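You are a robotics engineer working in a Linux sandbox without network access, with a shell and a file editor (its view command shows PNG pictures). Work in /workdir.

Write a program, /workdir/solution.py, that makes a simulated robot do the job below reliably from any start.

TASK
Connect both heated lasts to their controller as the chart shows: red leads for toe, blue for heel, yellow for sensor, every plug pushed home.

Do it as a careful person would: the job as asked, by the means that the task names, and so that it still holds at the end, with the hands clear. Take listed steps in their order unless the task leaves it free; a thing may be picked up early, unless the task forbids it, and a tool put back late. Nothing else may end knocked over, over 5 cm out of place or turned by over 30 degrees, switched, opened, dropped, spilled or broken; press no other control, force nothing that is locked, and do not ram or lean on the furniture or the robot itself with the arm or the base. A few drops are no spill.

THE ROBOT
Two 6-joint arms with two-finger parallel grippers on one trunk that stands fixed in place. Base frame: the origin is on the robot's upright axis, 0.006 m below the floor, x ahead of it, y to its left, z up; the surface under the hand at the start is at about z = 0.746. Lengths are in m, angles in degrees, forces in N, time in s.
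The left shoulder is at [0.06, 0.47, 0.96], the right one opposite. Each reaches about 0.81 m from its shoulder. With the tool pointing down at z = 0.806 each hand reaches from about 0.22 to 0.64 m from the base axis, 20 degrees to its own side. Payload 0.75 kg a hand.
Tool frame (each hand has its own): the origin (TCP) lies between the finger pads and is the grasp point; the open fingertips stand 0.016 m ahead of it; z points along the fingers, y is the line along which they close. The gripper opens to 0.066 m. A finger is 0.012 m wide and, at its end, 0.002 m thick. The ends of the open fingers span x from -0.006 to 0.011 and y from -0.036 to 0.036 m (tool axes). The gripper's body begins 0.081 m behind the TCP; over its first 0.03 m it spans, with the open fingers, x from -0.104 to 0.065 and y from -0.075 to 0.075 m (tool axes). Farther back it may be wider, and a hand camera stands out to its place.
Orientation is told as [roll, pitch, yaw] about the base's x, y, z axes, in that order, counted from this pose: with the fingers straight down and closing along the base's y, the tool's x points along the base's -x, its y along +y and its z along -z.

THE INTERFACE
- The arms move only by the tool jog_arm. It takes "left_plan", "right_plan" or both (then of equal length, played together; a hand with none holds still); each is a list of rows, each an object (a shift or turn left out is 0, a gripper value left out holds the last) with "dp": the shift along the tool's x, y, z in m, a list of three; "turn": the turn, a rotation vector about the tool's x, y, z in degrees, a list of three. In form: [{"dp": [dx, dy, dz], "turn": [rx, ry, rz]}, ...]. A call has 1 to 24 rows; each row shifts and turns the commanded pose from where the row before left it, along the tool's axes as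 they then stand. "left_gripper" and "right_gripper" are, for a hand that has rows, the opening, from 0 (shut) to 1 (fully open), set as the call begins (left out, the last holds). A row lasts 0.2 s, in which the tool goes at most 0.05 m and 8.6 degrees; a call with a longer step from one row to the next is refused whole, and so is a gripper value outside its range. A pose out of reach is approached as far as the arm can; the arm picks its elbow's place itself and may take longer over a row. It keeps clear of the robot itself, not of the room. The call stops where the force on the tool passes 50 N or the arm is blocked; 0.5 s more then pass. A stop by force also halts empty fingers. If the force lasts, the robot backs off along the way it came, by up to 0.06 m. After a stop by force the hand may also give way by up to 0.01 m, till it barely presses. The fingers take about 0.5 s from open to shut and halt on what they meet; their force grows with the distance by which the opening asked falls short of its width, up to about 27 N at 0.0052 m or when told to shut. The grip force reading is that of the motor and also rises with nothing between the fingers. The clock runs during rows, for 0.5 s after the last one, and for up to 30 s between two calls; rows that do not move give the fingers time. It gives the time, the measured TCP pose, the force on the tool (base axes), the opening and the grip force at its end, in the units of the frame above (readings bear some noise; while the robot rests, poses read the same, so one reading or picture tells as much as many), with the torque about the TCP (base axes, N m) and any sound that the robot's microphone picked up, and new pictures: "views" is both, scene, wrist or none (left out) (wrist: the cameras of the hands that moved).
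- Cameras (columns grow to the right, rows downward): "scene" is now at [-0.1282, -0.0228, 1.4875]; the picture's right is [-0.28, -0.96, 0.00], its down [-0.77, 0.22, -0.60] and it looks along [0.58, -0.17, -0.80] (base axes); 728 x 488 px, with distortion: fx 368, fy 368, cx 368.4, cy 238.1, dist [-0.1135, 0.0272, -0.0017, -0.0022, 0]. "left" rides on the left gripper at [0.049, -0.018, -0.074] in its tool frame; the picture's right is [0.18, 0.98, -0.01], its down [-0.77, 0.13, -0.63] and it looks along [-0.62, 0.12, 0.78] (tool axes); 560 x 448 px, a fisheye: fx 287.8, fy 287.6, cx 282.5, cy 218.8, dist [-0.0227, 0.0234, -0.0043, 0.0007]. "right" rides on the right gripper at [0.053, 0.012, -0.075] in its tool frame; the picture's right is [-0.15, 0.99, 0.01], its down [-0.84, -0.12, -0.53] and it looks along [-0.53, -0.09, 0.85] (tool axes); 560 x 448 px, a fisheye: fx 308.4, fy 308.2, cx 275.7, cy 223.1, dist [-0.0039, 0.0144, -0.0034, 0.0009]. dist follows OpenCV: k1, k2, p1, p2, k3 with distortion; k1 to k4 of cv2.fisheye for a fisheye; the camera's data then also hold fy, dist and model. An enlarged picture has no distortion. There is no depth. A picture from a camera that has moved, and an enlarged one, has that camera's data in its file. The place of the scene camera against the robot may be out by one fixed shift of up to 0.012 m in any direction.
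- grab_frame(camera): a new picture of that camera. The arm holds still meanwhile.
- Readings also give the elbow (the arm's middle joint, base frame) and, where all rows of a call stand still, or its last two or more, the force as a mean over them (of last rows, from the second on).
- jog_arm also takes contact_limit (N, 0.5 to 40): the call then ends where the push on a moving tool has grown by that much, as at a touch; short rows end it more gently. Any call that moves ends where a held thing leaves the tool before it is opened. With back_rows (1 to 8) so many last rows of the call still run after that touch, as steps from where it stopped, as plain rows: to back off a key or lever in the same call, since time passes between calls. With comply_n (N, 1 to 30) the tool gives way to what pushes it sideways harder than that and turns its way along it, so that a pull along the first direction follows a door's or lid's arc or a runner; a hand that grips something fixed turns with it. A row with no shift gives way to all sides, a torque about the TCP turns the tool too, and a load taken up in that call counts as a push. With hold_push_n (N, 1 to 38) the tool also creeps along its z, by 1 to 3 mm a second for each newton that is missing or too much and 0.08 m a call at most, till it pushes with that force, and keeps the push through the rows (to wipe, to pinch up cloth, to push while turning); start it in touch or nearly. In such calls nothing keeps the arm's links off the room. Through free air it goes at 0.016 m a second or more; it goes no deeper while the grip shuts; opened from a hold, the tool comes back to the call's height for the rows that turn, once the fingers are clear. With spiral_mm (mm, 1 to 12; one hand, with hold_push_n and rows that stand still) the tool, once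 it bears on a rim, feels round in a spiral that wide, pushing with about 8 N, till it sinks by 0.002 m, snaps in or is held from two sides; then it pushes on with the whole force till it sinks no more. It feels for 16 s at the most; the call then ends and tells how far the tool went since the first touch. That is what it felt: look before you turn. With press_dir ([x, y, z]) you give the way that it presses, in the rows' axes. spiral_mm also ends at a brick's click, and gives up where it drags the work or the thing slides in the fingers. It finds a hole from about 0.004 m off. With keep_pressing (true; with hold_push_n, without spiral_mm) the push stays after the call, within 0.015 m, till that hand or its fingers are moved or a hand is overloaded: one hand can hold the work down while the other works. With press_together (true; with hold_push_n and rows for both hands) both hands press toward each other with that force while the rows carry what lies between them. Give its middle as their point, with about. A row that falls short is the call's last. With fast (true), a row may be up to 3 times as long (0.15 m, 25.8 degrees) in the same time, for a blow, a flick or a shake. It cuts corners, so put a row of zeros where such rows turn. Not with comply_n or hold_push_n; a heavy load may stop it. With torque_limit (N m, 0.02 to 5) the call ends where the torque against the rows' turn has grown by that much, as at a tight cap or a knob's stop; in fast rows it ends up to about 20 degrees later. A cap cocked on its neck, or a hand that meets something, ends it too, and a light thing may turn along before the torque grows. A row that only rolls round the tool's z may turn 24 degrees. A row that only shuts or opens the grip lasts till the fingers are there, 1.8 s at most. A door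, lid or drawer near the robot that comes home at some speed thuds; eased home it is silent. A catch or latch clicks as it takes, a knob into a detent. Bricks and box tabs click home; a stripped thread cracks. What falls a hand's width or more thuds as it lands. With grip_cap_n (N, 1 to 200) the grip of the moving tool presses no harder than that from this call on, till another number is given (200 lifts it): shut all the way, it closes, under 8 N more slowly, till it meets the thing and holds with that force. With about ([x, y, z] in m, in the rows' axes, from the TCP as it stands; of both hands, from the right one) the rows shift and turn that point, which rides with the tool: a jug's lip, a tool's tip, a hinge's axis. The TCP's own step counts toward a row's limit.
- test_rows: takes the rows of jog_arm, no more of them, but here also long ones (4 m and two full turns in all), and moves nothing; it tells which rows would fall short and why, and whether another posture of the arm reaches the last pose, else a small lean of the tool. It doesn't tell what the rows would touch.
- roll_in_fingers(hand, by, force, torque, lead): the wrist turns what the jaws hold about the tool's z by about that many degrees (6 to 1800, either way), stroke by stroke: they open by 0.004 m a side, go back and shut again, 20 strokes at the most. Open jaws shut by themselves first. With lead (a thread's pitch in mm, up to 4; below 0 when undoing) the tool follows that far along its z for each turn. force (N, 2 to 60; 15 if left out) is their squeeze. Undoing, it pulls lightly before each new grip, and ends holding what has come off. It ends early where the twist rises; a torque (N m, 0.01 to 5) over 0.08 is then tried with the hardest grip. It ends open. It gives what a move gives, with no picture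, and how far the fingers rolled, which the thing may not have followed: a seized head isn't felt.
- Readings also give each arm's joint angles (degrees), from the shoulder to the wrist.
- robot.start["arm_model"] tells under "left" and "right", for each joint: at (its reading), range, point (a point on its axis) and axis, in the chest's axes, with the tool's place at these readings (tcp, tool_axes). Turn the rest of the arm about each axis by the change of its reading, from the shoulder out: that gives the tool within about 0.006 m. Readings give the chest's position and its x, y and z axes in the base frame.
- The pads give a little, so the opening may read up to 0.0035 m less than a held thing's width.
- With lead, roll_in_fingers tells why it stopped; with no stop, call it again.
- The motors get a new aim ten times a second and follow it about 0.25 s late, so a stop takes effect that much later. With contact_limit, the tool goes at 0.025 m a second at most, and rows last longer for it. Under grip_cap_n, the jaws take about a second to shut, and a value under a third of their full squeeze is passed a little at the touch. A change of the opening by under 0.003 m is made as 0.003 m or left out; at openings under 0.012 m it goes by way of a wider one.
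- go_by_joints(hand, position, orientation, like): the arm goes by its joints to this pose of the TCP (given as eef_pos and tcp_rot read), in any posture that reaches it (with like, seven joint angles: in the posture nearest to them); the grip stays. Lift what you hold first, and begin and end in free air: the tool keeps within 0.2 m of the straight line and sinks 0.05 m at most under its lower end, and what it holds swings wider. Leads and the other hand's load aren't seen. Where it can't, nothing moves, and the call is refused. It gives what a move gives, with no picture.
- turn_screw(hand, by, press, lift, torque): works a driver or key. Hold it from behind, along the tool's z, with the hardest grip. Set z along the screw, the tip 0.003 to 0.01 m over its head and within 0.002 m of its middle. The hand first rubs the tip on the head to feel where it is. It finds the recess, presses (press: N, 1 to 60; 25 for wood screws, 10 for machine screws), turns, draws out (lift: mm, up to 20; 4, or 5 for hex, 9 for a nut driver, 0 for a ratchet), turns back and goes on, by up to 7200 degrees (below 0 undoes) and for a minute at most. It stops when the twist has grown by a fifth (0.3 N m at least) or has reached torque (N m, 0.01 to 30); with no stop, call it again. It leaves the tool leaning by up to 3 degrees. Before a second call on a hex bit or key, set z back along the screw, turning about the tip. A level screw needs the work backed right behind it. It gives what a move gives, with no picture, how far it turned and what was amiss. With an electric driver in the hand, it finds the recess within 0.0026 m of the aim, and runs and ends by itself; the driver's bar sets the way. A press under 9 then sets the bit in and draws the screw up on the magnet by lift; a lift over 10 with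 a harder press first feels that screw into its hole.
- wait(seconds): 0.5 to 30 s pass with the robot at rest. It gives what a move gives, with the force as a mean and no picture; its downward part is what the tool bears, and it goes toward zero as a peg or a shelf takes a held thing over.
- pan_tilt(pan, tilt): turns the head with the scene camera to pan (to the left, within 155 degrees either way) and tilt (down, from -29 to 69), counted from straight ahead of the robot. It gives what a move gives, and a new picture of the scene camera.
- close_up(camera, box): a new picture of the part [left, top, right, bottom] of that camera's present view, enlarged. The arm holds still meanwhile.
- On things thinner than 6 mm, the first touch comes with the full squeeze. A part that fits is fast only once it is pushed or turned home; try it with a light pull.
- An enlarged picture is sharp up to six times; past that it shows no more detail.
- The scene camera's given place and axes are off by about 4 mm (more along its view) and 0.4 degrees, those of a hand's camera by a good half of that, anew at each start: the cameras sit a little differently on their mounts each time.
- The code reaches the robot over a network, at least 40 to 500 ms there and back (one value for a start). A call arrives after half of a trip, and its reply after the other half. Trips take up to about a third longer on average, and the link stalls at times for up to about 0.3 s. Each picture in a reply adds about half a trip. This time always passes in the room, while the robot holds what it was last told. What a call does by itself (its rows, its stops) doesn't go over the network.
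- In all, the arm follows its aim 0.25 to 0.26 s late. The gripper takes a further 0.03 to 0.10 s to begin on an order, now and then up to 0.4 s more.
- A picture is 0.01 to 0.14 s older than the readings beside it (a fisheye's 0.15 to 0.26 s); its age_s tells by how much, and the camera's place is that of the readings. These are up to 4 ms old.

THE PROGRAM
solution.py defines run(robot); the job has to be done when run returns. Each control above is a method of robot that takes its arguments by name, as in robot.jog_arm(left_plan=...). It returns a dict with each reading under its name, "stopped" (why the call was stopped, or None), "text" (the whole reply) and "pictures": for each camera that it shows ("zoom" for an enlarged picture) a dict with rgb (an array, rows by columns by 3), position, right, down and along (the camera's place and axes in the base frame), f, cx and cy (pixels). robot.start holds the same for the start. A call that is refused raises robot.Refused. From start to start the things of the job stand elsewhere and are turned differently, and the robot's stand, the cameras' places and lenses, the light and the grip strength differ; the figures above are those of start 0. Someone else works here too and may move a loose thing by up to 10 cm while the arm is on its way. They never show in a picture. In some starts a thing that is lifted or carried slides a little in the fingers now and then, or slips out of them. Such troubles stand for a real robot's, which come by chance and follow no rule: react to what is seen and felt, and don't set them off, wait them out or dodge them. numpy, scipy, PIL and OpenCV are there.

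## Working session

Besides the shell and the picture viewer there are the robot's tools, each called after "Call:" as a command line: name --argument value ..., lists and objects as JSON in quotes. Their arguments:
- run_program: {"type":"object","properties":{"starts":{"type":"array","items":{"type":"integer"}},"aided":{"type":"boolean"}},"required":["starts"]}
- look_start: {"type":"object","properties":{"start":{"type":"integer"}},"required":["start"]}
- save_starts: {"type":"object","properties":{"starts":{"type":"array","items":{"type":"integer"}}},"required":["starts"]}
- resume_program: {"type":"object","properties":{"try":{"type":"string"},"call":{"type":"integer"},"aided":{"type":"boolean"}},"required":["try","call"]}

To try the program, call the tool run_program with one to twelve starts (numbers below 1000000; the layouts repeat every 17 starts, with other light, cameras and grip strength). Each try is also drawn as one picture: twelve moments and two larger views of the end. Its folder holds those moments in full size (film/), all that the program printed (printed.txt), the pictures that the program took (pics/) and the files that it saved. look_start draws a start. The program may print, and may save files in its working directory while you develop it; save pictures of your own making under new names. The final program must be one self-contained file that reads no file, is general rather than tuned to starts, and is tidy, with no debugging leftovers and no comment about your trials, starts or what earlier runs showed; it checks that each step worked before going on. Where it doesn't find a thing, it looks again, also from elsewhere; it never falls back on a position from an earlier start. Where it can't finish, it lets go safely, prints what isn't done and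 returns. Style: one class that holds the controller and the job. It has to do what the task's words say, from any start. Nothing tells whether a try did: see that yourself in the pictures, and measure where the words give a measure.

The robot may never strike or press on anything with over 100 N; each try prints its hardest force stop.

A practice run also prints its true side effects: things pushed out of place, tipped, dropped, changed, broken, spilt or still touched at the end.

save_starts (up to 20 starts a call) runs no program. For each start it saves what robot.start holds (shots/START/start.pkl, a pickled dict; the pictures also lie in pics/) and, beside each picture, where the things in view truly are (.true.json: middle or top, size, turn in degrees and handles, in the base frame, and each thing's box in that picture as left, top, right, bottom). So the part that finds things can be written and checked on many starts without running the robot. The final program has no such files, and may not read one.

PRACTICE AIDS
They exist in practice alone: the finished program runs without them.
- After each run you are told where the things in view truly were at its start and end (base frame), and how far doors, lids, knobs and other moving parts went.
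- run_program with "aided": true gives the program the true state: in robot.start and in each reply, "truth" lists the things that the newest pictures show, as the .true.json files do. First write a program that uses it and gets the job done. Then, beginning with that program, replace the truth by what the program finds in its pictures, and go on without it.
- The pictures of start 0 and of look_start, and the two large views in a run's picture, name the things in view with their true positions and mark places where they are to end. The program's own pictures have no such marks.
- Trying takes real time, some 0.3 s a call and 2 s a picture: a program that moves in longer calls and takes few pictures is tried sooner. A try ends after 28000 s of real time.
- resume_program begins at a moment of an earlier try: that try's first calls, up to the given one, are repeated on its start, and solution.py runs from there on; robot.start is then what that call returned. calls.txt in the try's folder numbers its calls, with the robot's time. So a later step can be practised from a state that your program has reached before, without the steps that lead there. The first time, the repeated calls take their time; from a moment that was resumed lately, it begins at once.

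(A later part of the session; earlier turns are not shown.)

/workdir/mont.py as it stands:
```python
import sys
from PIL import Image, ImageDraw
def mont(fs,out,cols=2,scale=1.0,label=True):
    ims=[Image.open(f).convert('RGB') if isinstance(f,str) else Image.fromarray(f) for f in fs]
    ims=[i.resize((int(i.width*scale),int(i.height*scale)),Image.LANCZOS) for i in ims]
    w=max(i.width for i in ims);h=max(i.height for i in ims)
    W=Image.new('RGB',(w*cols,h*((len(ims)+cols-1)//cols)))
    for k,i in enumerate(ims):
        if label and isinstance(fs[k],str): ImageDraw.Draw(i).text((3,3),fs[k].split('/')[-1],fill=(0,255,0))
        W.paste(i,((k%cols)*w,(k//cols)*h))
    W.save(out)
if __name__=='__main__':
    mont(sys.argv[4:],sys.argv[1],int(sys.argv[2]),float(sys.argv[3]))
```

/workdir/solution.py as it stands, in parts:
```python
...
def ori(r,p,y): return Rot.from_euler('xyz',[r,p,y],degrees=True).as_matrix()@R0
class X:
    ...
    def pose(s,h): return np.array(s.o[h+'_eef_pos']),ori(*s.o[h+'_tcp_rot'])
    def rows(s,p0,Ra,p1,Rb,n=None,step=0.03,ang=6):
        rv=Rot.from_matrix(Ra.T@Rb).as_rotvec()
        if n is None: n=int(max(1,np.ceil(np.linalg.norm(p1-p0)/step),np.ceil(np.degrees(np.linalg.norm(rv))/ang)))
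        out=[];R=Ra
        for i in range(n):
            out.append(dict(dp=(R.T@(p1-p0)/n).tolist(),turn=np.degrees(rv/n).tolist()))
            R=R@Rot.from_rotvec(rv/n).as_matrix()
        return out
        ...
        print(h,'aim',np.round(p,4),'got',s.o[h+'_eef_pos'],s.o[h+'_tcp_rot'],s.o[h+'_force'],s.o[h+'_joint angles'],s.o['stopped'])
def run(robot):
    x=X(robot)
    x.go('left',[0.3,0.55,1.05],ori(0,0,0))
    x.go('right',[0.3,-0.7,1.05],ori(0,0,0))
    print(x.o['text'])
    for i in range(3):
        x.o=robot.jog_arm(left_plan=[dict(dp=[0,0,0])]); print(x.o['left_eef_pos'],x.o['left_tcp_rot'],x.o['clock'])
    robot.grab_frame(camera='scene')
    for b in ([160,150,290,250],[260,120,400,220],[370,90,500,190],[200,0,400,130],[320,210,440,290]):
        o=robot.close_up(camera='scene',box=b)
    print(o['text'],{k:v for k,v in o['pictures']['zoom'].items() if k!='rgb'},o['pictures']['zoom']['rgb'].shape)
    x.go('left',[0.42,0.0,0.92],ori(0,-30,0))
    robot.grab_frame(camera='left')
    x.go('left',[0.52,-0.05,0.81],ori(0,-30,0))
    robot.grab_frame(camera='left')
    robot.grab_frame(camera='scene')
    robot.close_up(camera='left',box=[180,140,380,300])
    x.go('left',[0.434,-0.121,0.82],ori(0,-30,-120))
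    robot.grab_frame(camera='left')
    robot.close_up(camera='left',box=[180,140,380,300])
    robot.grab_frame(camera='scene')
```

View /workdir/v/a.png

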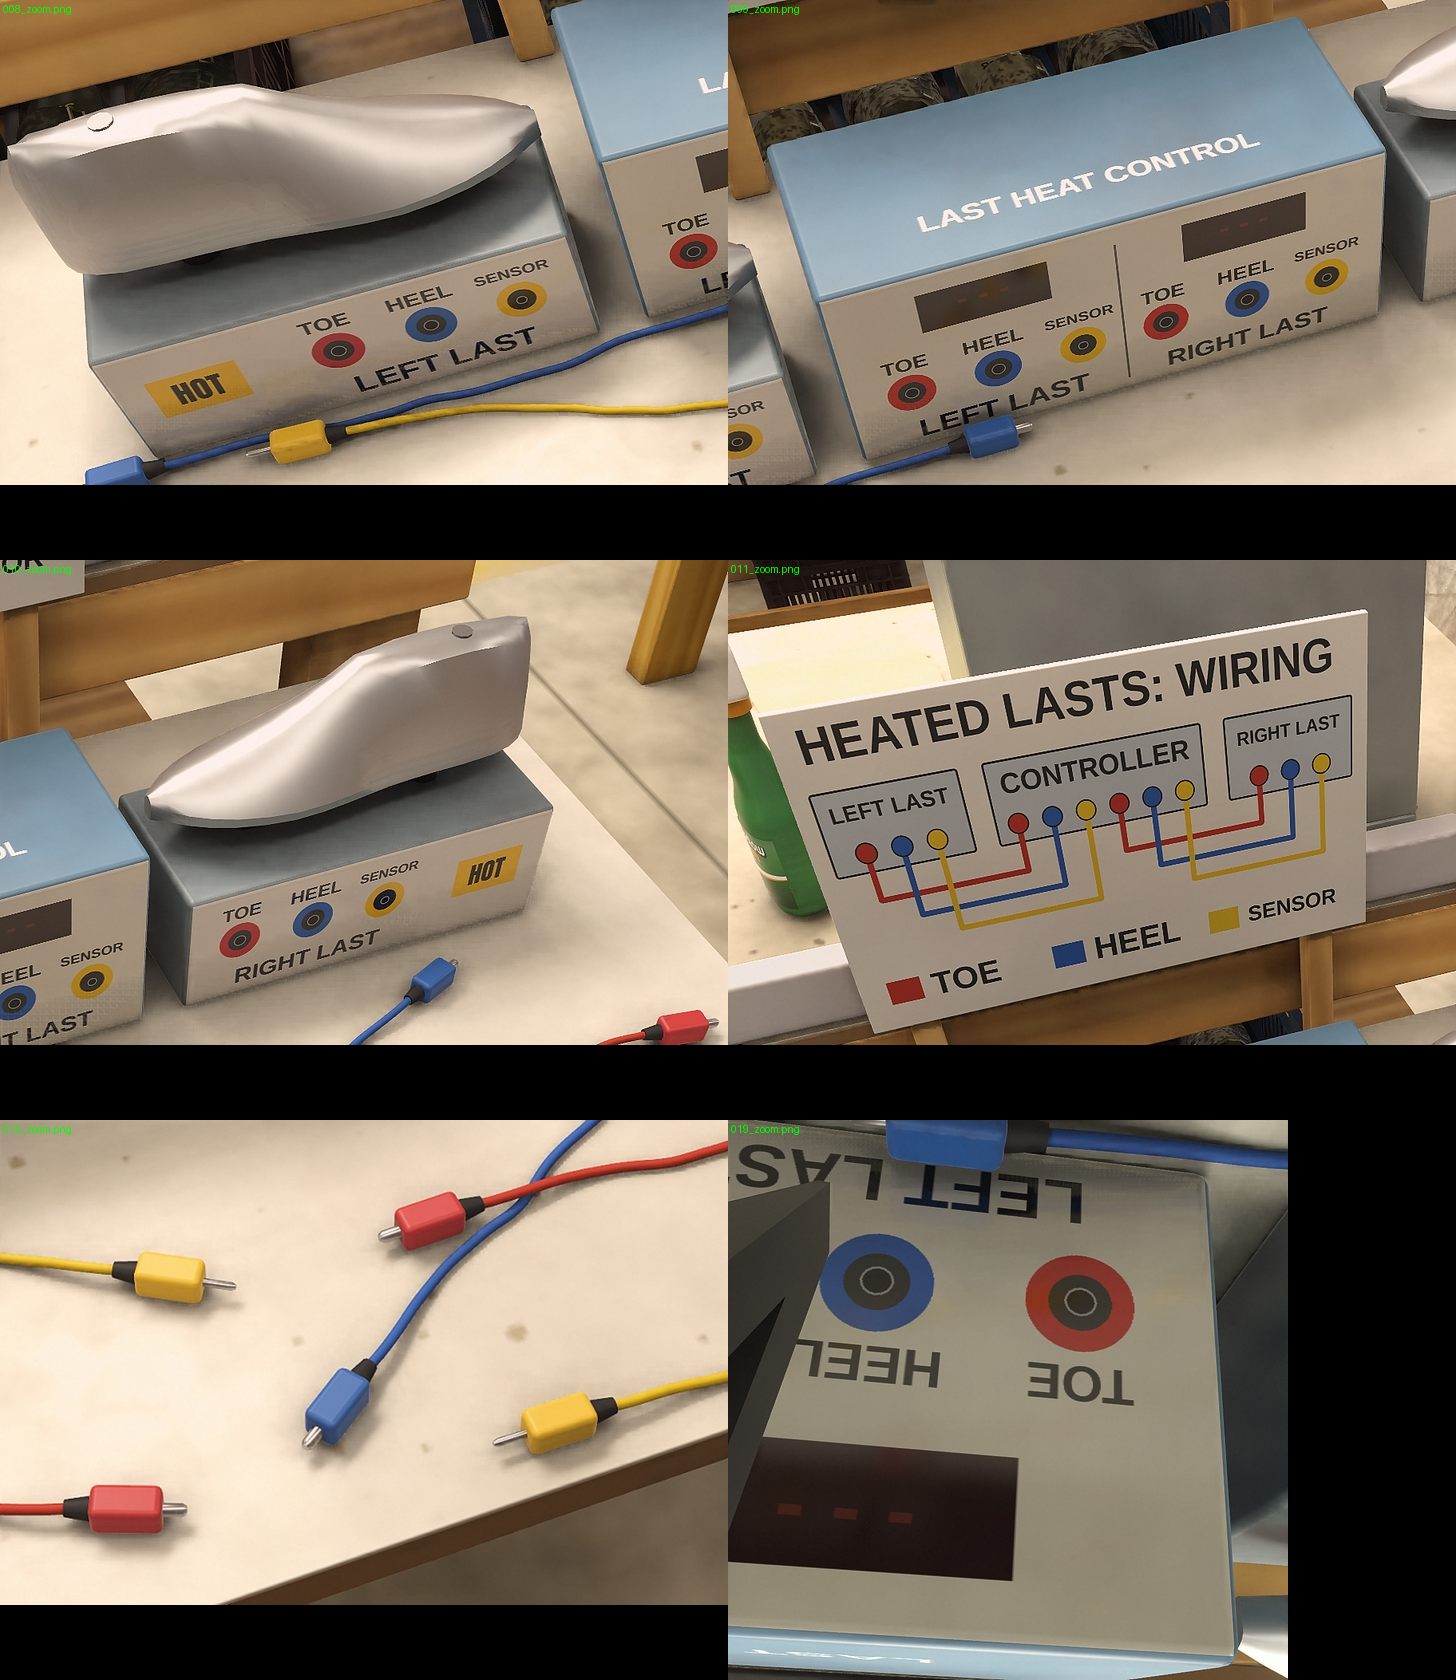

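```bash
cd /workdir; P=runs/002_start0/pics; python mont.py v/a.png 2 1 $P/015_left.png $P/017_left.png $P/018_scene.png $P/023_scene.png; python mont.py v/b.png 1 0.7 runs/002_start0/film.png; file v/b.png runs/002_start0/film/11*
```

```text
bash: file: command not found
```

View /workdir/v/a.png

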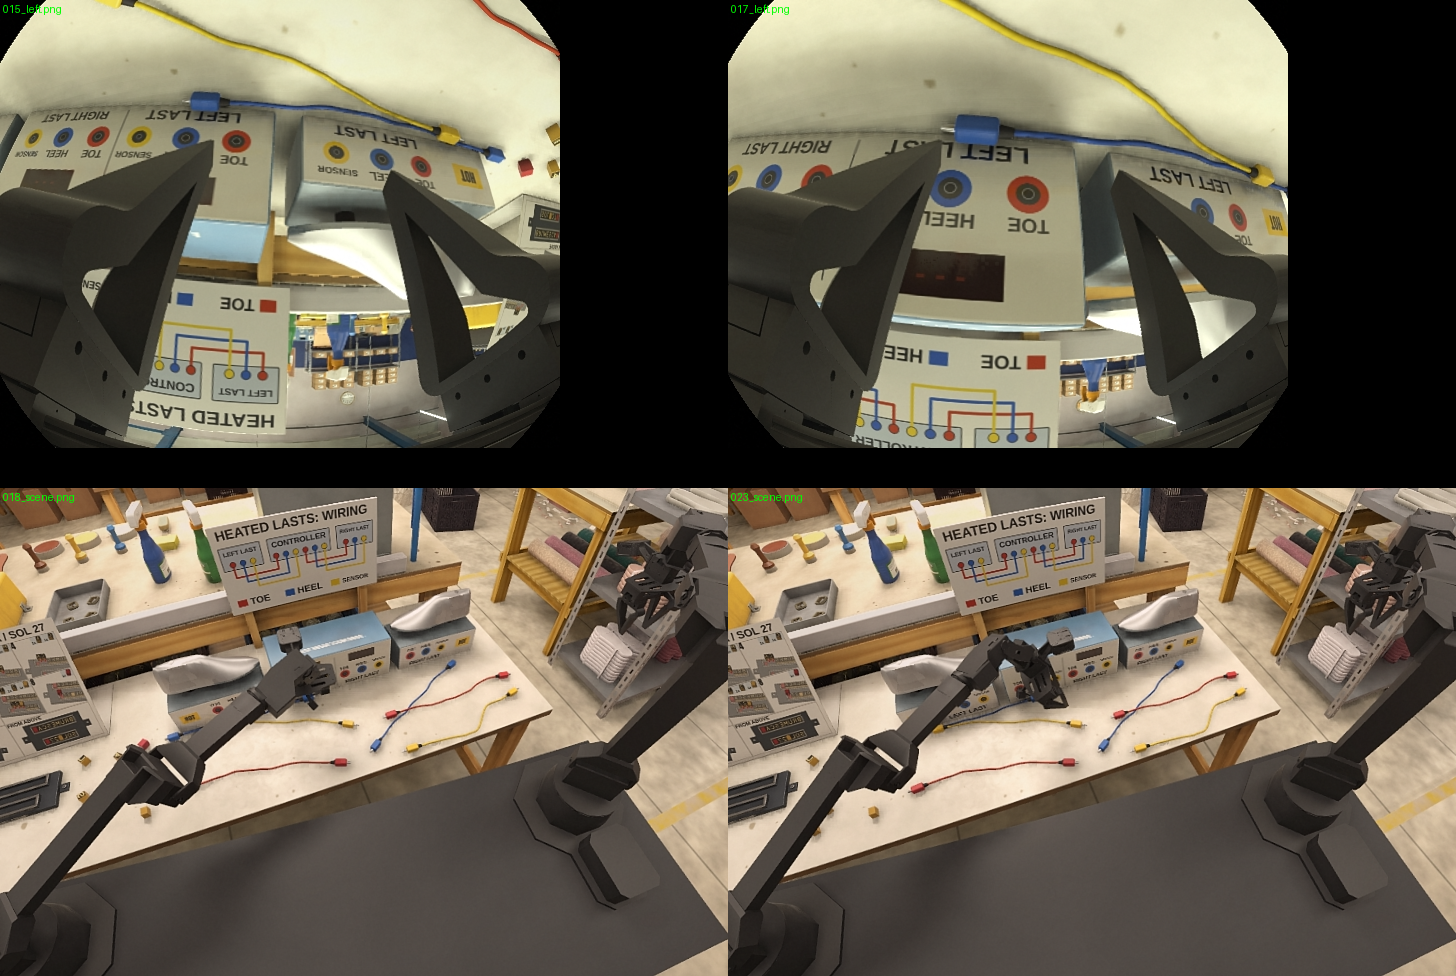

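View /workdir/v/b.png

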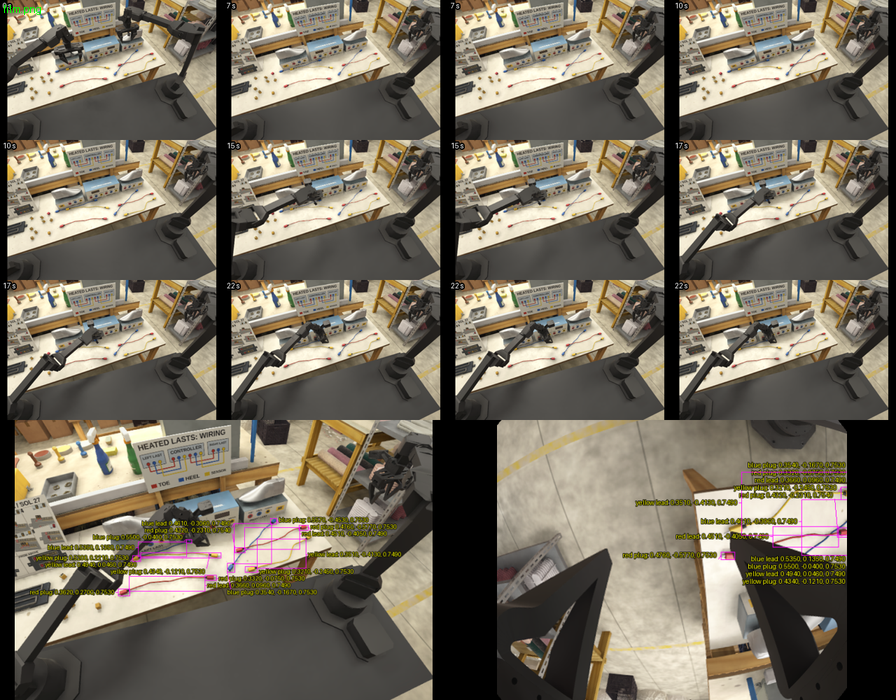

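```bash
cd /workdir
python - <<'E'
s=open('/workdir/solution.py').read()
s=s[:s.index('def run(')]
open('/workdir/xlib.py','w').write(s)
s+='''
def run(robot):
    x=X(robot)
    L=x.rows(*x.pose('left'),np.array([0.3,0.5,1.06]),ori(0,0,0),n=16)
    Rr=x.rows(*x.pose('right'),np.array([0.3,-0.5,1.06]),ori(0,0,0),n=16)
    x.o=robot.jog_arm(left_plan=L,right_plan=Rr)
    out=[]
    o=robot.pan_tilt(pan=-4,tilt=50); out.append(o)
    p=o['pictures']['scene']
    f,cx,cy=p['f'],p['cx'],p['cy']
    for u in (-0.36,0,0.36):
        o=robot.close_up(camera='scene',box=[int(cx+f*(u-0.2)),int(cy+f*(-0.22)),int(cx+f*(u+0.2)),int(cy+f*0.047)]); out.append(o)
    for u in (-0.32,0.32):
        o=robot.close_up(camera='scene',box=[int(cx+f*(u-0.36)),int(cy+f*(-0.16)),int(cx+f*(u+0.36)),int(cy+f*0.32)]); out.append(o)
    for o in out:
        for p in o['pictures'].values(): p.pop('rgb')
    pickle.dump(out,open('out.pkl','wb'))
'''
open('/workdir/solution.py','w').write(s)
E
```

```text
(no output)
```

Call:
run_program --starts '[1,2,3,4,5,6,7,8,9,10,11,12]' --aided true

```text
start 1: the program ran to its end; ended at 5 s after 7 calls; force stops 0; side effects: none; picture: runs/003_start1/film.png
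truly, at the start (base frame, m): red lead middle [0.288, 0.091, 0.749]; red plug middle [0.336, 0.246, 0.751], turned -92.0 degrees; red plug middle [0.334, -0.067, 0.751], turned -101.0 degrees; blue lead middle [0.296, 0.101, 0.748]; blue plug middle [0.219, 0.257, 0.751], turned -66.0 degrees; blue plug middle [0.356, -0.062, 0.751], turned -130.0 degrees; yellow lead middle [0.458, 0.197, 0.748]; yellow plug middle [0.411, 0.367, 0.751], turned -94.0 degrees; yellow plug middle [0.484, 0.029, 0.751], turned -71.0 degrees; red lead middle [0.447, -0.225, 0.748]; red plug middle [0.457, -0.052, 0.751], turned -74.0 degrees; red plug middle [0.441, -0.399, 0.751], turned -121.0 degrees; blue lead middle [0.511, -0.314, 0.748]; blue plug middle [0.495, -0.142, 0.751], turned -64.0 degrees; blue plug middle [0.56, -0.479, 0.751], turned -98.0 degrees; yellow lead middle [0.372, -0.342, 0.748]
truly, at the end (base frame, m): red lead middle [0.288, 0.091, 0.749]; red plug middle [0.336, 0.246, 0.751], turned -92.0 degrees; red plug middle [0.334, -0.067, 0.751], turned -101.0 degrees; blue lead middle [0.296, 0.101, 0.748]; blue plug middle [0.219, 0.257, 0.751], turned -66.0 degrees; blue plug middle [0.356, -0.062, 0.751], turned -130.0 degrees; yellow lead middle [0.458, 0.197, 0.748]; yellow plug middle [0.411, 0.367, 0.751], turned -94.0 degrees; yellow plug middle [0.484, 0.029, 0.751], turned -71.0 degrees; red lead middle [0.447, -0.225, 0.748]; red plug middle [0.457, -0.052, 0.751], turned -74.0 degrees; red plug middle [0.441, -0.399, 0.751], turned -121.0 degrees; blue lead middle [0.511, -0.314, 0.748]; blue plug middle [0.495, -0.142, 0.751], turned -64.0 degrees; blue plug middle [0.56, -0.479, 0.751], turned -98.0 degrees; yellow lead middle [0.372,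 -0.342, 0.748]

start 2: the program ran to its end; ended at 6 s after 7 calls; force stops 0; side effects: none; picture: runs/003_start2/film.png
truly, at the start (base frame, m): red lead middle [0.38, 0.127, 0.753]; red plug middle [0.414, 0.295, 0.756], turned -74.0 degrees; red plug middle [0.297, -0.023, 0.756], turned -130.0 degrees; blue lead middle [0.356, 0.103, 0.752]; blue plug middle [0.365, 0.278, 0.756], turned -39.0 degrees; blue plug middle [0.335, -0.068, 0.756], turned -152.0 degrees; yellow lead middle [0.492, 0.025, 0.752]; yellow plug middle [0.473, 0.201, 0.756], turned -82.0 degrees; yellow plug middle [0.508, -0.152, 0.756], turned -130.0 degrees; red lead middle [0.378, -0.236, 0.752]; red plug middle [0.393, -0.063, 0.756], turned -72.0 degrees; red plug middle [0.322, -0.399, 0.756], turned -167.0 degrees; blue lead middle [0.384, -0.366, 0.752]; blue plug middle [0.441, -0.2, 0.756], turned -93.0 degrees; blue plug middle [0.329, -0.532, 0.756], turned -125.0 degrees; yellow lead middle [0.264, -0.323, 0.752]
truly, at the end (base frame, m): red lead middle [0.38, 0.127, 0.753]; red plug middle [0.414, 0.295, 0.756], turned -74.0 degrees; red plug middle [0.297, -0.023, 0.756], turned -130.0 degrees; blue lead middle [0.356, 0.103, 0.752]; blue plug middle [0.365, 0.278, 0.756], turned -39.0 degrees; blue plug middle [0.335, -0.068, 0.756], turned -152.0 degrees; yellow lead middle [0.492, 0.025, 0.752]; yellow plug middle [0.473, 0.201, 0.756], turned -82.0 degrees; yellow plug middle [0.508, -0.152, 0.756], turned -130.0 degrees; red lead middle [0.378, -0.236, 0.752]; red plug middle [0.393, -0.063, 0.756], turned -72.0 degrees; red plug middle [0.322, -0.399, 0.756], turned -167.0 degrees; blue lead middle [0.384, -0.366, 0.752];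 blue plug middle [0.441, -0.2, 0.756], turned -93.0 degrees; blue plug middle [0.329, -0.532, 0.756], turned -125.0 degrees; yellow lead middle [0.264, -0.323, 0.752]

start 3: the program ran to its end; ended at 6 s after 7 calls; force stops 0; side effects: none; picture: runs/003_start3/film.png
truly, at the start (base frame, m): red lead middle [0.357, 0.099, 0.749]; red plug middle [0.403, 0.253, 0.752], turned -178.0 degrees; red plug middle [0.332, -0.067, 0.752], turned 3.0 degrees; blue lead middle [0.213, 0.14, 0.748]; blue plug middle [0.206, 0.311, 0.752], turned -94.0 degrees; blue plug middle [0.257, -0.025, 0.752], turned -120.0 degrees; yellow lead middle [0.38, 0.171, 0.749]; yellow plug middle [0.298, 0.325, 0.752], turned -153.0 degrees; yellow plug middle [0.395, 0.004, 0.752], turned -31.0 degrees; red lead middle [0.479, -0.358, 0.748]; red plug middle [0.477, -0.187, 0.752], turned -102.0 degrees; red plug middle [0.532, -0.517, 0.752], turned -96.0 degrees; blue lead middle [0.403, -0.254, 0.748]; blue plug middle [0.434, -0.098, 0.752], turned -88.0 degrees; blue plug middle [0.468, -0.406, 0.752], turned -82.0 degrees; yellow lead middle [0.383, -0.347, 0.748]
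truly, at the end (base frame, m): red lead middle [0.357, 0.099, 0.749]; red plug middle [0.403, 0.253, 0.752], turned -178.0 degrees; red plug middle [0.332, -0.067, 0.752], turned 3.0 degrees; blue lead middle [0.213, 0.14, 0.748]; blue plug middle [0.206, 0.311, 0.752], turned -94.0 degrees; blue plug middle [0.257, -0.025, 0.752], turned -120.0 degrees; yellow lead middle [0.38, 0.171, 0.749]; yellow plug middle [0.298, 0.325, 0.752], turned -153.0 degrees; yellow plug middle [0.395, 0.004, 0.752], turned -31.0 degrees; red lead middle [0.479, -0.358, 0.748]; red plug middle [0.477, -0.187, 0.752], turned -102.0 degrees; red plug middle [0.532, -0.517, 0.752], turned -96.0 degrees; blue lead middle [0.403, -0.254, 0.748]; blue plug middle [0.434, -0.098, 0.752], turned -88.0 degrees; blue plug middle [0.468, -0.406, 0.752], turned -82.0 degrees; yellow lead middle [0.383, -0.347, 0.748]

start 4: the program ran to its end; ended at 7 s after 7 calls; force stops 0; side effects: none; picture: runs/003_start4/film.png
truly, at the start (base frame, m): red lead middle [0.36, 0.078, 0.734]; red plug middle [0.456, 0.205, 0.738], turned -103.0 degrees; red plug middle [0.374, -0.082, 0.738], turned -135.0 degrees; blue lead middle [0.481, 0.101, 0.734]; blue plug middle [0.547, 0.262, 0.738], turned -116.0 degrees; blue plug middle [0.437, -0.068, 0.738], turned -107.0 degrees; yellow lead middle [0.578, 0.008, 0.734]; yellow plug middle [0.576, 0.171, 0.738], turned -89.0 degrees; yellow plug middle [0.515, -0.156, 0.738], turned -59.0 degrees; red lead middle [0.407, -0.395, 0.734]; red plug middle [0.518, -0.293, 0.738], turned -131.0 degrees; red plug middle [0.401, -0.557, 0.738], turned -106.0 degrees; blue lead middle [0.356, -0.356, 0.736]; blue plug middle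 [0.486, -0.251, 0.738], turned -172.0 degrees; blue plug middle [0.297, -0.511, 0.738], turned 161.0 degrees; yellow lead middle [0.353, -0.409, 0.734]
truly, at the end (base frame, m): red lead middle [0.36, 0.078, 0.734]; red plug middle [0.456, 0.205, 0.738], turned -103.0 degrees; red plug middle [0.374, -0.082, 0.738], turned -135.0 degrees; blue lead middle [0.481, 0.101, 0.734]; blue plug middle [0.547, 0.262, 0.738], turned -116.0 degrees; blue plug middle [0.437, -0.068, 0.738], turned -107.0 degrees; yellow lead middle [0.578, 0.008, 0.734]; yellow plug middle [0.576, 0.171, 0.738], turned -89.0 degrees; yellow plug middle [0.515, -0.156, 0.738], turned -59.0 degrees; red lead middle [0.407, -0.395, 0.734]; red plug middle [0.518, -0.293, 0.738], turned -131.0 degrees; red plug middle [0.401, -0.557, 0.738], turned -106.0 degrees; blue lead middle [0.356, -0.356, 0.736]; blue plug middle [0.486, -0.251, 0.738], turned -172.0 degrees; blue plug middle [0.297, -0.511, 0.738], turned 161.0 degrees; yellow lead middle [0.353, -0.409, 0.734]

start 5: the program ran to its end; ended at 7 s after 7 calls; force stops 0; side effects: none; picture: runs/003_start5/film.png
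truly, at the start (base frame, m): red lead middle [0.439, 0.082, 0.74]; red plug middle [0.467, 0.252, 0.742], turned -166.0 degrees; red plug middle [0.442, -0.09, 0.742], turned -2.0 degrees; blue lead middle [0.401, 0.211, 0.74]; blue plug middle [0.263, 0.297, 0.742], turned -64.0 degrees; blue plug middle [0.482, 0.063, 0.742], turned -73.0 degrees; yellow lead middle [0.505, 0.082, 0.738]; yellow plug middle [0.493, 0.257, 0.742], turned -16.0 degrees; yellow plug middle [0.524, -0.084, 0.742], turned -136.0 degrees; red lead middle [0.538, -0.295, 0.738]; red plug middle [0.525, -0.121, 0.742], turned -33.0 degrees; red plug middle [0.571, -0.466, 0.742], turned 128.0 degrees; blue lead middle [0.408, -0.224, 0.738]; blue plug middle [0.341, -0.064, 0.742], turned -16.0 degrees; blue plug middle [0.5, -0.369, 0.742], turned -64.0 degrees; yellow lead middle [0.498, -0.293, 0.739]
truly, at the end (base frame, m): red lead middle [0.439, 0.082, 0.74]; red plug middle [0.467, 0.252, 0.742], turned -166.0 degrees; red plug middle [0.442, -0.09, 0.742], turned -2.0 degrees; blue lead middle [0.401, 0.211, 0.74]; blue plug middle [0.263, 0.297, 0.742], turned -64.0 degrees; blue plug middle [0.482, 0.063, 0.742], turned -73.0 degrees; yellow lead middle [0.505, 0.082, 0.738]; yellow plug middle [0.493, 0.257, 0.742], turned -16.0 degrees; yellow plug middle [0.524, -0.084, 0.742], turned -136.0 degrees; red lead middle [0.538, -0.295, 0.738]; red plug middle [0.525, -0.121, 0.742], turned -33.0 degrees; red plug middle [0.571, -0.466, 0.742], turned 128.0 degrees; blue lead middle [0.408, -0.224, 0.738]; blue plug middle [0.341, -0.064, 0.742], turned -16.0 degrees; blue plug middle [0.5, -0.369, 0.742], turned -64.0 degrees; yellow lead middle [0.498, -0.293, 0.739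]

start 6: the program ran to its end; ended at 6 s after 7 calls; force stops 0; side effects: none; picture: runs/003_start6/film.png
truly, at the start (base frame, m): red lead middle [0.425, 0.157, 0.743]; red plug middle [0.375, 0.318, 0.744], turned -101.0 degrees; red plug middle [0.38, 0.013, 0.745], turned -138.0 degrees; blue lead middle [0.428, 0.153, 0.741]; blue plug middle [0.466, 0.321, 0.744], turned -76.0 degrees; blue plug middle [0.4, -0.018, 0.745], turned -103.0 degrees; yellow lead middle [0.483, 0.095, 0.741]; yellow plug middle [0.468, 0.269, 0.744], turned 122.0 degrees; yellow plug middle [0.479, -0.08, 0.744], turned -127.0 degrees; red lead middle [0.361, -0.236, 0.741]; red plug middle [0.412, -0.074, 0.744], turned -84.0 degrees; red plug middle [0.373, -0.405, 0.744], turned -64.0 degrees; blue lead middle [0.444, -0.329, 0.741]; blue plug middle [0.442, -0.158, 0.745], turned -67.0 degrees; blue plug middle [0.421, -0.502, 0.744], turned 163.0 degrees; yellow lead middle [0.33, -0.357, 0.741]
truly, at the end (base frame, m): red lead middle [0.425, 0.157, 0.743]; red plug middle [0.375, 0.318, 0.744], turned -101.0 degrees; red plug middle [0.38, 0.013, 0.745], turned -138.0 degrees; blue lead middle [0.428, 0.153, 0.741]; blue plug middle [0.466, 0.321, 0.744], turned -76.0 degrees; blue plug middle [0.4, -0.018, 0.745], turned -103.0 degrees; yellow lead middle [0.483, 0.095, 0.741]; yellow plug middle [0.468, 0.269, 0.744], turned 122.0 degrees; yellow plug middle [0.479, -0.08, 0.744], turned -127.0 degrees; red lead middle [0.361, -0.236, 0.741]; red plug middle [0.412, -0.074, 0.744], turned -84.0 degrees; red plug middle [0.373, -0.405, 0.744], turned -64.0 degrees; blue lead middle [0.444, -0.329, 0.741]; blue plug middle [0.442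, -0.158, 0.745], turned -67.0 degrees; blue plug middle [0.421, -0.502, 0.744], turned 163.0 degrees; yellow lead middle [0.33, -0.357, 0.741]

start 7: the program ran to its end; ended at 6 s after 7 calls; force stops 0; side effects: none; picture: runs/003_start7/film.png
truly, at the start (base frame, m): red lead middle [0.228, 0.239, 0.742]; red plug middle [0.246, 0.408, 0.746], turned -72.0 degrees; red plug middle [0.189, 0.071, 0.746], turned -139.0 degrees; blue lead middle [0.415, 0.373, 0.743]; blue plug middle [0.404, 0.531, 0.746], turned -7.0 degrees; blue plug middle [0.387, 0.205, 0.746], turned -107.0 degrees; yellow lead middle [0.396, 0.233, 0.742]; yellow plug middle [0.356, 0.403, 0.746], turned -39.0 degrees; yellow plug middle [0.397, 0.058, 0.746], turned -112.0 degrees; red lead middle [0.37, -0.071, 0.743]; red plug middle [0.33, 0.096, 0.746], turned -89.0 degrees; red plug middle [0.412, -0.233, 0.746], turned -97.0 degrees; blue lead middle [0.308, -0.072, 0.742]; blue plug middle [0.265, 0.097, 0.746], turned -58.0 degrees; blue plug middle [0.354, -0.24, 0.746], turned -93.0 degrees; yellow lead middle [0.295, -0.186, 0.742]
truly, at the end (base frame, m): red lead middle [0.228, 0.239, 0.742]; red plug middle [0.246, 0.408, 0.746], turned -72.0 degrees; red plug middle [0.189, 0.071, 0.746], turned -139.0 degrees; blue lead middle [0.415, 0.373, 0.743]; blue plug middle [0.404, 0.531, 0.746], turned -7.0 degrees; blue plug middle [0.387, 0.205, 0.746], turned -107.0 degrees; yellow lead middle [0.396, 0.233, 0.742]; yellow plug middle [0.356, 0.403, 0.746], turned -39.0 degrees; yellow plug middle [0.397, 0.058, 0.746], turned -112.0 degrees; red lead middle [0.37, -0.071, 0.743]; red plug middle [0.33, 0.096, 0.746], turned -89.0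 degrees; red plug middle [0.412, -0.233, 0.746], turned -97.0 degrees; blue lead middle [0.308, -0.072, 0.742]; blue plug middle [0.265, 0.097, 0.746], turned -58.0 degrees; blue plug middle [0.354, -0.24, 0.746], turned -93.0 degrees; yellow lead middle [0.295, -0.186, 0.742]

start 8: the program ran to its end; ended at 6 s after 7 calls; force stops 0; side effects: none; picture: runs/003_start8/film.png
truly, at the start (base frame, m): red lead middle [0.289, 0.283, 0.736]; red plug middle [0.292, 0.454, 0.74], turned -109.0 degrees; red plug middle [0.291, 0.113, 0.74], turned -11.0 degrees; blue lead middle [0.347, 0.193, 0.738]; blue plug middle [0.36, 0.352, 0.74], turned -131.0 degrees; blue plug middle [0.433, 0.05, 0.74], turned 173.0 degrees; yellow lead middle [0.348, 0.266, 0.736]; yellow plug middle [0.396, 0.436, 0.74], turned -38.0 degrees; yellow plug middle [0.336, 0.092, 0.74], turned -114.0 degrees; red lead middle [0.309, -0.183, 0.736]; red plug middle [0.254, -0.038, 0.74], turned -9.0 degrees; red plug middle [0.254, -0.329, 0.74], turned -171.0 degrees; blue lead middle [0.448, -0.212, 0.736]; blue plug middle [0.426, -0.039, 0.74], turned -64.0 degrees; blue plug middle [0.456, -0.385, 0.74], turned -142.0 degrees; yellow lead middle [0.38, -0.281, 0.736]
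truly, at the end (base frame, m): red lead middle [0.289, 0.283, 0.736]; red plug middle [0.292, 0.454, 0.74], turned -109.0 degrees; red plug middle [0.291, 0.113, 0.74], turned -11.0 degrees; blue lead middle [0.347, 0.193, 0.738]; blue plug middle [0.36, 0.352, 0.74], turned -131.0 degrees; blue plug middle [0.433, 0.05, 0.74], turned 173.0 degrees; yellow lead middle [0.348, 0.266, 0.736]; yellow plug middle [0.396, 0.436, 0.74], turned -38.0 degrees; yellow plug middle [0.336, 0.092, 0.74], turned -114.0 degrees; red lead middle [0.309, -0.183, 0.736]; red plug middle [0.254, -0.038, 0.74], turned -9.0 degrees; red plug middle [0.254, -0.329, 0.74], turned -171.0 degrees; blue lead middle [0.448, -0.212, 0.736]; blue plug middle [0.426, -0.039, 0.74], turned -64.0 degrees; blue plug middle [0.456, -0.385, 0.74], turned -142.0 degrees; yellow lead middle [0.38, -0.281, 0.736]

start 9: the program ran to its end; ended at 6 s after 7 calls; force stops 0; side effects: none; picture: runs/003_start9/film.png
truly, at the start (base frame, m): red lead middle [0.361, 0.228, 0.753]; red plug middle [0.399, 0.391, 0.756], turned 164.0 degrees; red plug middle [0.342, 0.061, 0.756], turned -15.0 degrees; blue lead middle [0.517, 0.16, 0.751]; blue plug middle [0.514, 0.332, 0.754], turned -58.0 degrees; blue plug middle [0.517, -0.014, 0.754], turned -112.0 degrees; yellow lead middle [0.355, 0.179, 0.752]; yellow plug middle [0.346, 0.354, 0.755], turned -73.0 degrees; yellow plug middle [0.343, 0.003, 0.754], turned -141.0 degrees; red lead middle [0.36, -0.261, 0.752]; red plug middle [0.382, -0.091, 0.755], turned -78.0 degrees; red plug middle [0.328, -0.431, 0.754], turned -32.0 degrees; blue lead middle [0.383, -0.212, 0.757]; blue plug middle [0.47, -0.103, 0.755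], turned -159.0 degrees; blue plug middle [0.44, -0.339, 0.755], turned -44.0 degrees; yellow lead middle [0.365, -0.3, 0.753]
truly, at the end (base frame, m): red lead middle [0.361, 0.228, 0.753]; red plug middle [0.399, 0.391, 0.756], turned 164.0 degrees; red plug middle [0.342, 0.061, 0.756], turned -15.0 degrees; blue lead middle [0.517, 0.16, 0.751]; blue plug middle [0.514, 0.332, 0.754], turned -58.0 degrees; blue plug middle [0.517, -0.014, 0.754], turned -112.0 degrees; yellow lead middle [0.355, 0.179, 0.752]; yellow plug middle [0.346, 0.354, 0.755], turned -73.0 degrees; yellow plug middle [0.343, 0.003, 0.754], turned -141.0 degrees; red lead middle [0.36, -0.261, 0.752]; red plug middle [0.382, -0.091, 0.755], turned -78.0 degrees; red plug middle [0.328, -0.431, 0.754], turned -32.0 degrees; blue lead middle [0.383, -0.212, 0.757]; blue plug middle [0.47, -0.103, 0.755], turned -159.0 degrees; blue plug middle [0.44, -0.339, 0.755], turned -44.0 degrees; yellow lead middle [0.365, -0.3, 0.753]

start 10: the program ran to its end; ended at 6 s after 7 calls; force stops 0; side effects: none; picture: runs/003_start10/film.png
truly, at the start (base frame, m): red lead middle [0.309, 0.189, 0.748]; red plug middle [0.249, 0.352, 0.752], turned -53.0 degrees; red plug middle [0.388, 0.034, 0.752], turned -76.0 degrees; blue lead middle [0.315, 0.299, 0.748]; blue plug middle [0.326, 0.469, 0.752], turned -98.0 degrees; blue plug middle [0.369, 0.143, 0.752], turned -78.0 degrees; yellow lead middle [0.425, 0.297, 0.748]; yellow plug middle [0.399, 0.463, 0.752], turned 64.0 degrees; yellow plug middle [0.501, 0.146, 0.752], turned -89.0 degrees; red lead middle [0.496, -0.215, 0.75]; red plug middle [0.522, -0.044, 0.752], turned 38.0 degrees; red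 plug middle [0.515, -0.388, 0.752], turned -77.0 degrees; blue lead middle [0.495, -0.209, 0.749]; blue plug middle [0.465, -0.047, 0.752], turned -61.0 degrees; blue plug middle [0.558, -0.35, 0.752], turned -34.0 degrees; yellow lead middle [0.312, -0.241, 0.748]
truly, at the end (base frame, m): red lead middle [0.309, 0.189, 0.748]; red plug middle [0.249, 0.352, 0.752], turned -53.0 degrees; red plug middle [0.388, 0.034, 0.752], turned -76.0 degrees; blue lead middle [0.315, 0.299, 0.748]; blue plug middle [0.326, 0.469, 0.752], turned -98.0 degrees; blue plug middle [0.369, 0.143, 0.752], turned -78.0 degrees; yellow lead middle [0.425, 0.297, 0.748]; yellow plug middle [0.399, 0.463, 0.752], turned 64.0 degrees; yellow plug middle [0.501, 0.146, 0.752], turned -89.0 degrees; red lead middle [0.496, -0.215, 0.75]; red plug middle [0.522, -0.044, 0.752], turned 38.0 degrees; red plug middle [0.515, -0.388, 0.752], turned -77.0 degrees; blue lead middle [0.495, -0.209, 0.749]; blue plug middle [0.465, -0.047, 0.752], turned -61.0 degrees; blue plug middle [0.558, -0.35, 0.752], turned -34.0 degrees; yellow lead middle [0.312, -0.241, 0.748]

start 11: the program ran to its end; ended at 9 s after 7 calls; force stops 0; side effects: none; picture: runs/003_start11/film.png
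truly, at the start (base frame, m): red lead middle [0.288, 0.172, 0.741]; red plug middle [0.271, 0.342, 0.745], turned -39.0 degrees; red plug middle [0.235, 0.012, 0.745], turned -126.0 degrees; blue lead middle [0.403, 0.223, 0.742]; blue plug middle [0.409, 0.391, 0.745], turned -90.0 degrees; blue plug middle [0.454, 0.064, 0.745], turned -118.0 degrees; yellow lead middle [0.361, 0.22, 0.741]; yellow plug middle [0.369, 0.398, 0.745], turned -71.0 degrees; yellow plug middle [0.342, 0.044, 0.745], turned -136.0 degrees; red lead middle [0.295, -0.263, 0.741]; red plug middle [0.267, -0.093, 0.745], turned -59.0 degrees; red plug middle [0.269, -0.432, 0.745], turned 162.0 degrees; blue lead middle [0.44, -0.298, 0.742]; blue plug middle [0.462, -0.138, 0.746], turned -132.0 degrees; blue plug middle [0.451, -0.471, 0.745], turned -129.0 degrees; yellow lead middle [0.398, -0.176, 0.741]
truly, at the end (base frame, m): red lead middle [0.288, 0.172, 0.741]; red plug middle [0.271, 0.342, 0.745], turned -39.0 degrees; red plug middle [0.235, 0.012, 0.745], turned -126.0 degrees; blue lead middle [0.403, 0.223, 0.742]; blue plug middle [0.409, 0.391, 0.745], turned -90.0 degrees; blue plug middle [0.454, 0.064, 0.745], turned -118.0 degrees; yellow lead middle [0.361, 0.22, 0.741]; yellow plug middle [0.369, 0.398, 0.745], turned -71.0 degrees; yellow plug middle [0.342, 0.044, 0.745], turned -136.0 degrees; red lead middle [0.295, -0.263, 0.741]; red plug middle [0.267, -0.093, 0.745], turned -59.0 degrees; red plug middle [0.269, -0.432, 0.745], turned 162.0 degrees; blue lead middle [0.44, -0.298, 0.742]; blue plug middle [0.462, -0.138, 0.746], turned -132.0 degrees; blue plug middle [0.451, -0.471, 0.745], turned -129.0 degrees; yellow lead middle [0.398, -0.176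, 0.741]

start 12: the program ran to its end; ended at 6 s after 7 calls; force stops 0; side effects: none; picture: runs/003_start12/film.png
truly, at the start (base frame, m): red lead middle [0.303, 0.15, 0.73]; red plug middle [0.388, 0.291, 0.738], turned -135.0 degrees; red plug middle [0.291, -0.013, 0.738], turned 70.0 degrees; blue lead middle [0.501, 0.133, 0.736]; blue plug middle [0.603, 0.272, 0.738], turned 176.0 degrees; blue plug middle [0.421, -0.02, 0.738], turned 23.0 degrees; yellow lead middle [0.518, 0.182, 0.734]; yellow plug middle [0.56, 0.351, 0.738], turned -142.0 degrees; yellow plug middle [0.501, 0.01, 0.738], turned -101.0 degrees; red lead middle [0.363, -0.292, 0.734]; red plug middle [0.422, -0.128, 0.738], turned -89.0 degrees; red plug middle [0.298, -0.45, 0.738], turned -130.0 degrees; blue lead middle [0.333, -0.216, 0.734]; blue plug middle [0.401, -0.056, 0.738], turned -56.0 degrees; blue plug middle [0.282, -0.383, 0.738], turned -133.0 degrees; yellow lead middle [0.441, -0.337, 0.734]
truly, at the end (base frame, m): red lead middle [0.303, 0.15, 0.73]; red plug middle [0.388, 0.291, 0.738], turned -135.0 degrees; red plug middle [0.291, -0.013, 0.738], turned 70.0 degrees; blue lead middle [0.501, 0.133, 0.736]; blue plug middle [0.603, 0.272, 0.738], turned 176.0 degrees; blue plug middle [0.421, -0.02, 0.738], turned 23.0 degrees; yellow lead middle [0.518, 0.182, 0.734]; yellow plug middle [0.56, 0.351, 0.738], turned -142.0 degrees; yellow plug middle [0.501, 0.01, 0.738], turned -101.0 degrees; red lead middle [0.363, -0.292, 0.734]; red plug middle [0.422, -0.128, 0.738], turned -89.0 degrees; red plug middle [0.298, -0.45, 0.738], turned -130.0 degrees; blue lead middle [0.333, -0.216, 0.734]; blue plug middle [0.401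, -0.056, 0.738], turned -56.0 degrees; blue plug middle [0.282, -0.383, 0.738], turned -133.0 degrees; yellow lead middle [0.441, -0.337, 0.734]
```

```bash
cd /workdir; ls runs/003_start4 runs/003_start4/pics; P=runs/003_start; python mont.py v/a.png 3 0.66 ${P}4/pics/00[3-5]_zoom.png ${P}7/pics/00[3-5]_zoom.png ${P}9/pics/00[3-5]_zoom.png ${P}9/pics/00[6-8]_zoom.png
```

```text
runs/003_start4:
calls.txt
film
film.png
out.pkl
pics
printed.txt
solution.py

runs/003_start4/pics:
000_left.json
000_left.png
000_right.json
000_right.png
000_scene.json
000_scene.png
002_scene.json
002_scene.png
003_zoom.json
003_zoom.png
004_zoom.json
004_zoom.png
005_zoom.json
005_zoom.png
006_zoom.json
006_zoom.png
007_zoom.json
007_zoom.png
```

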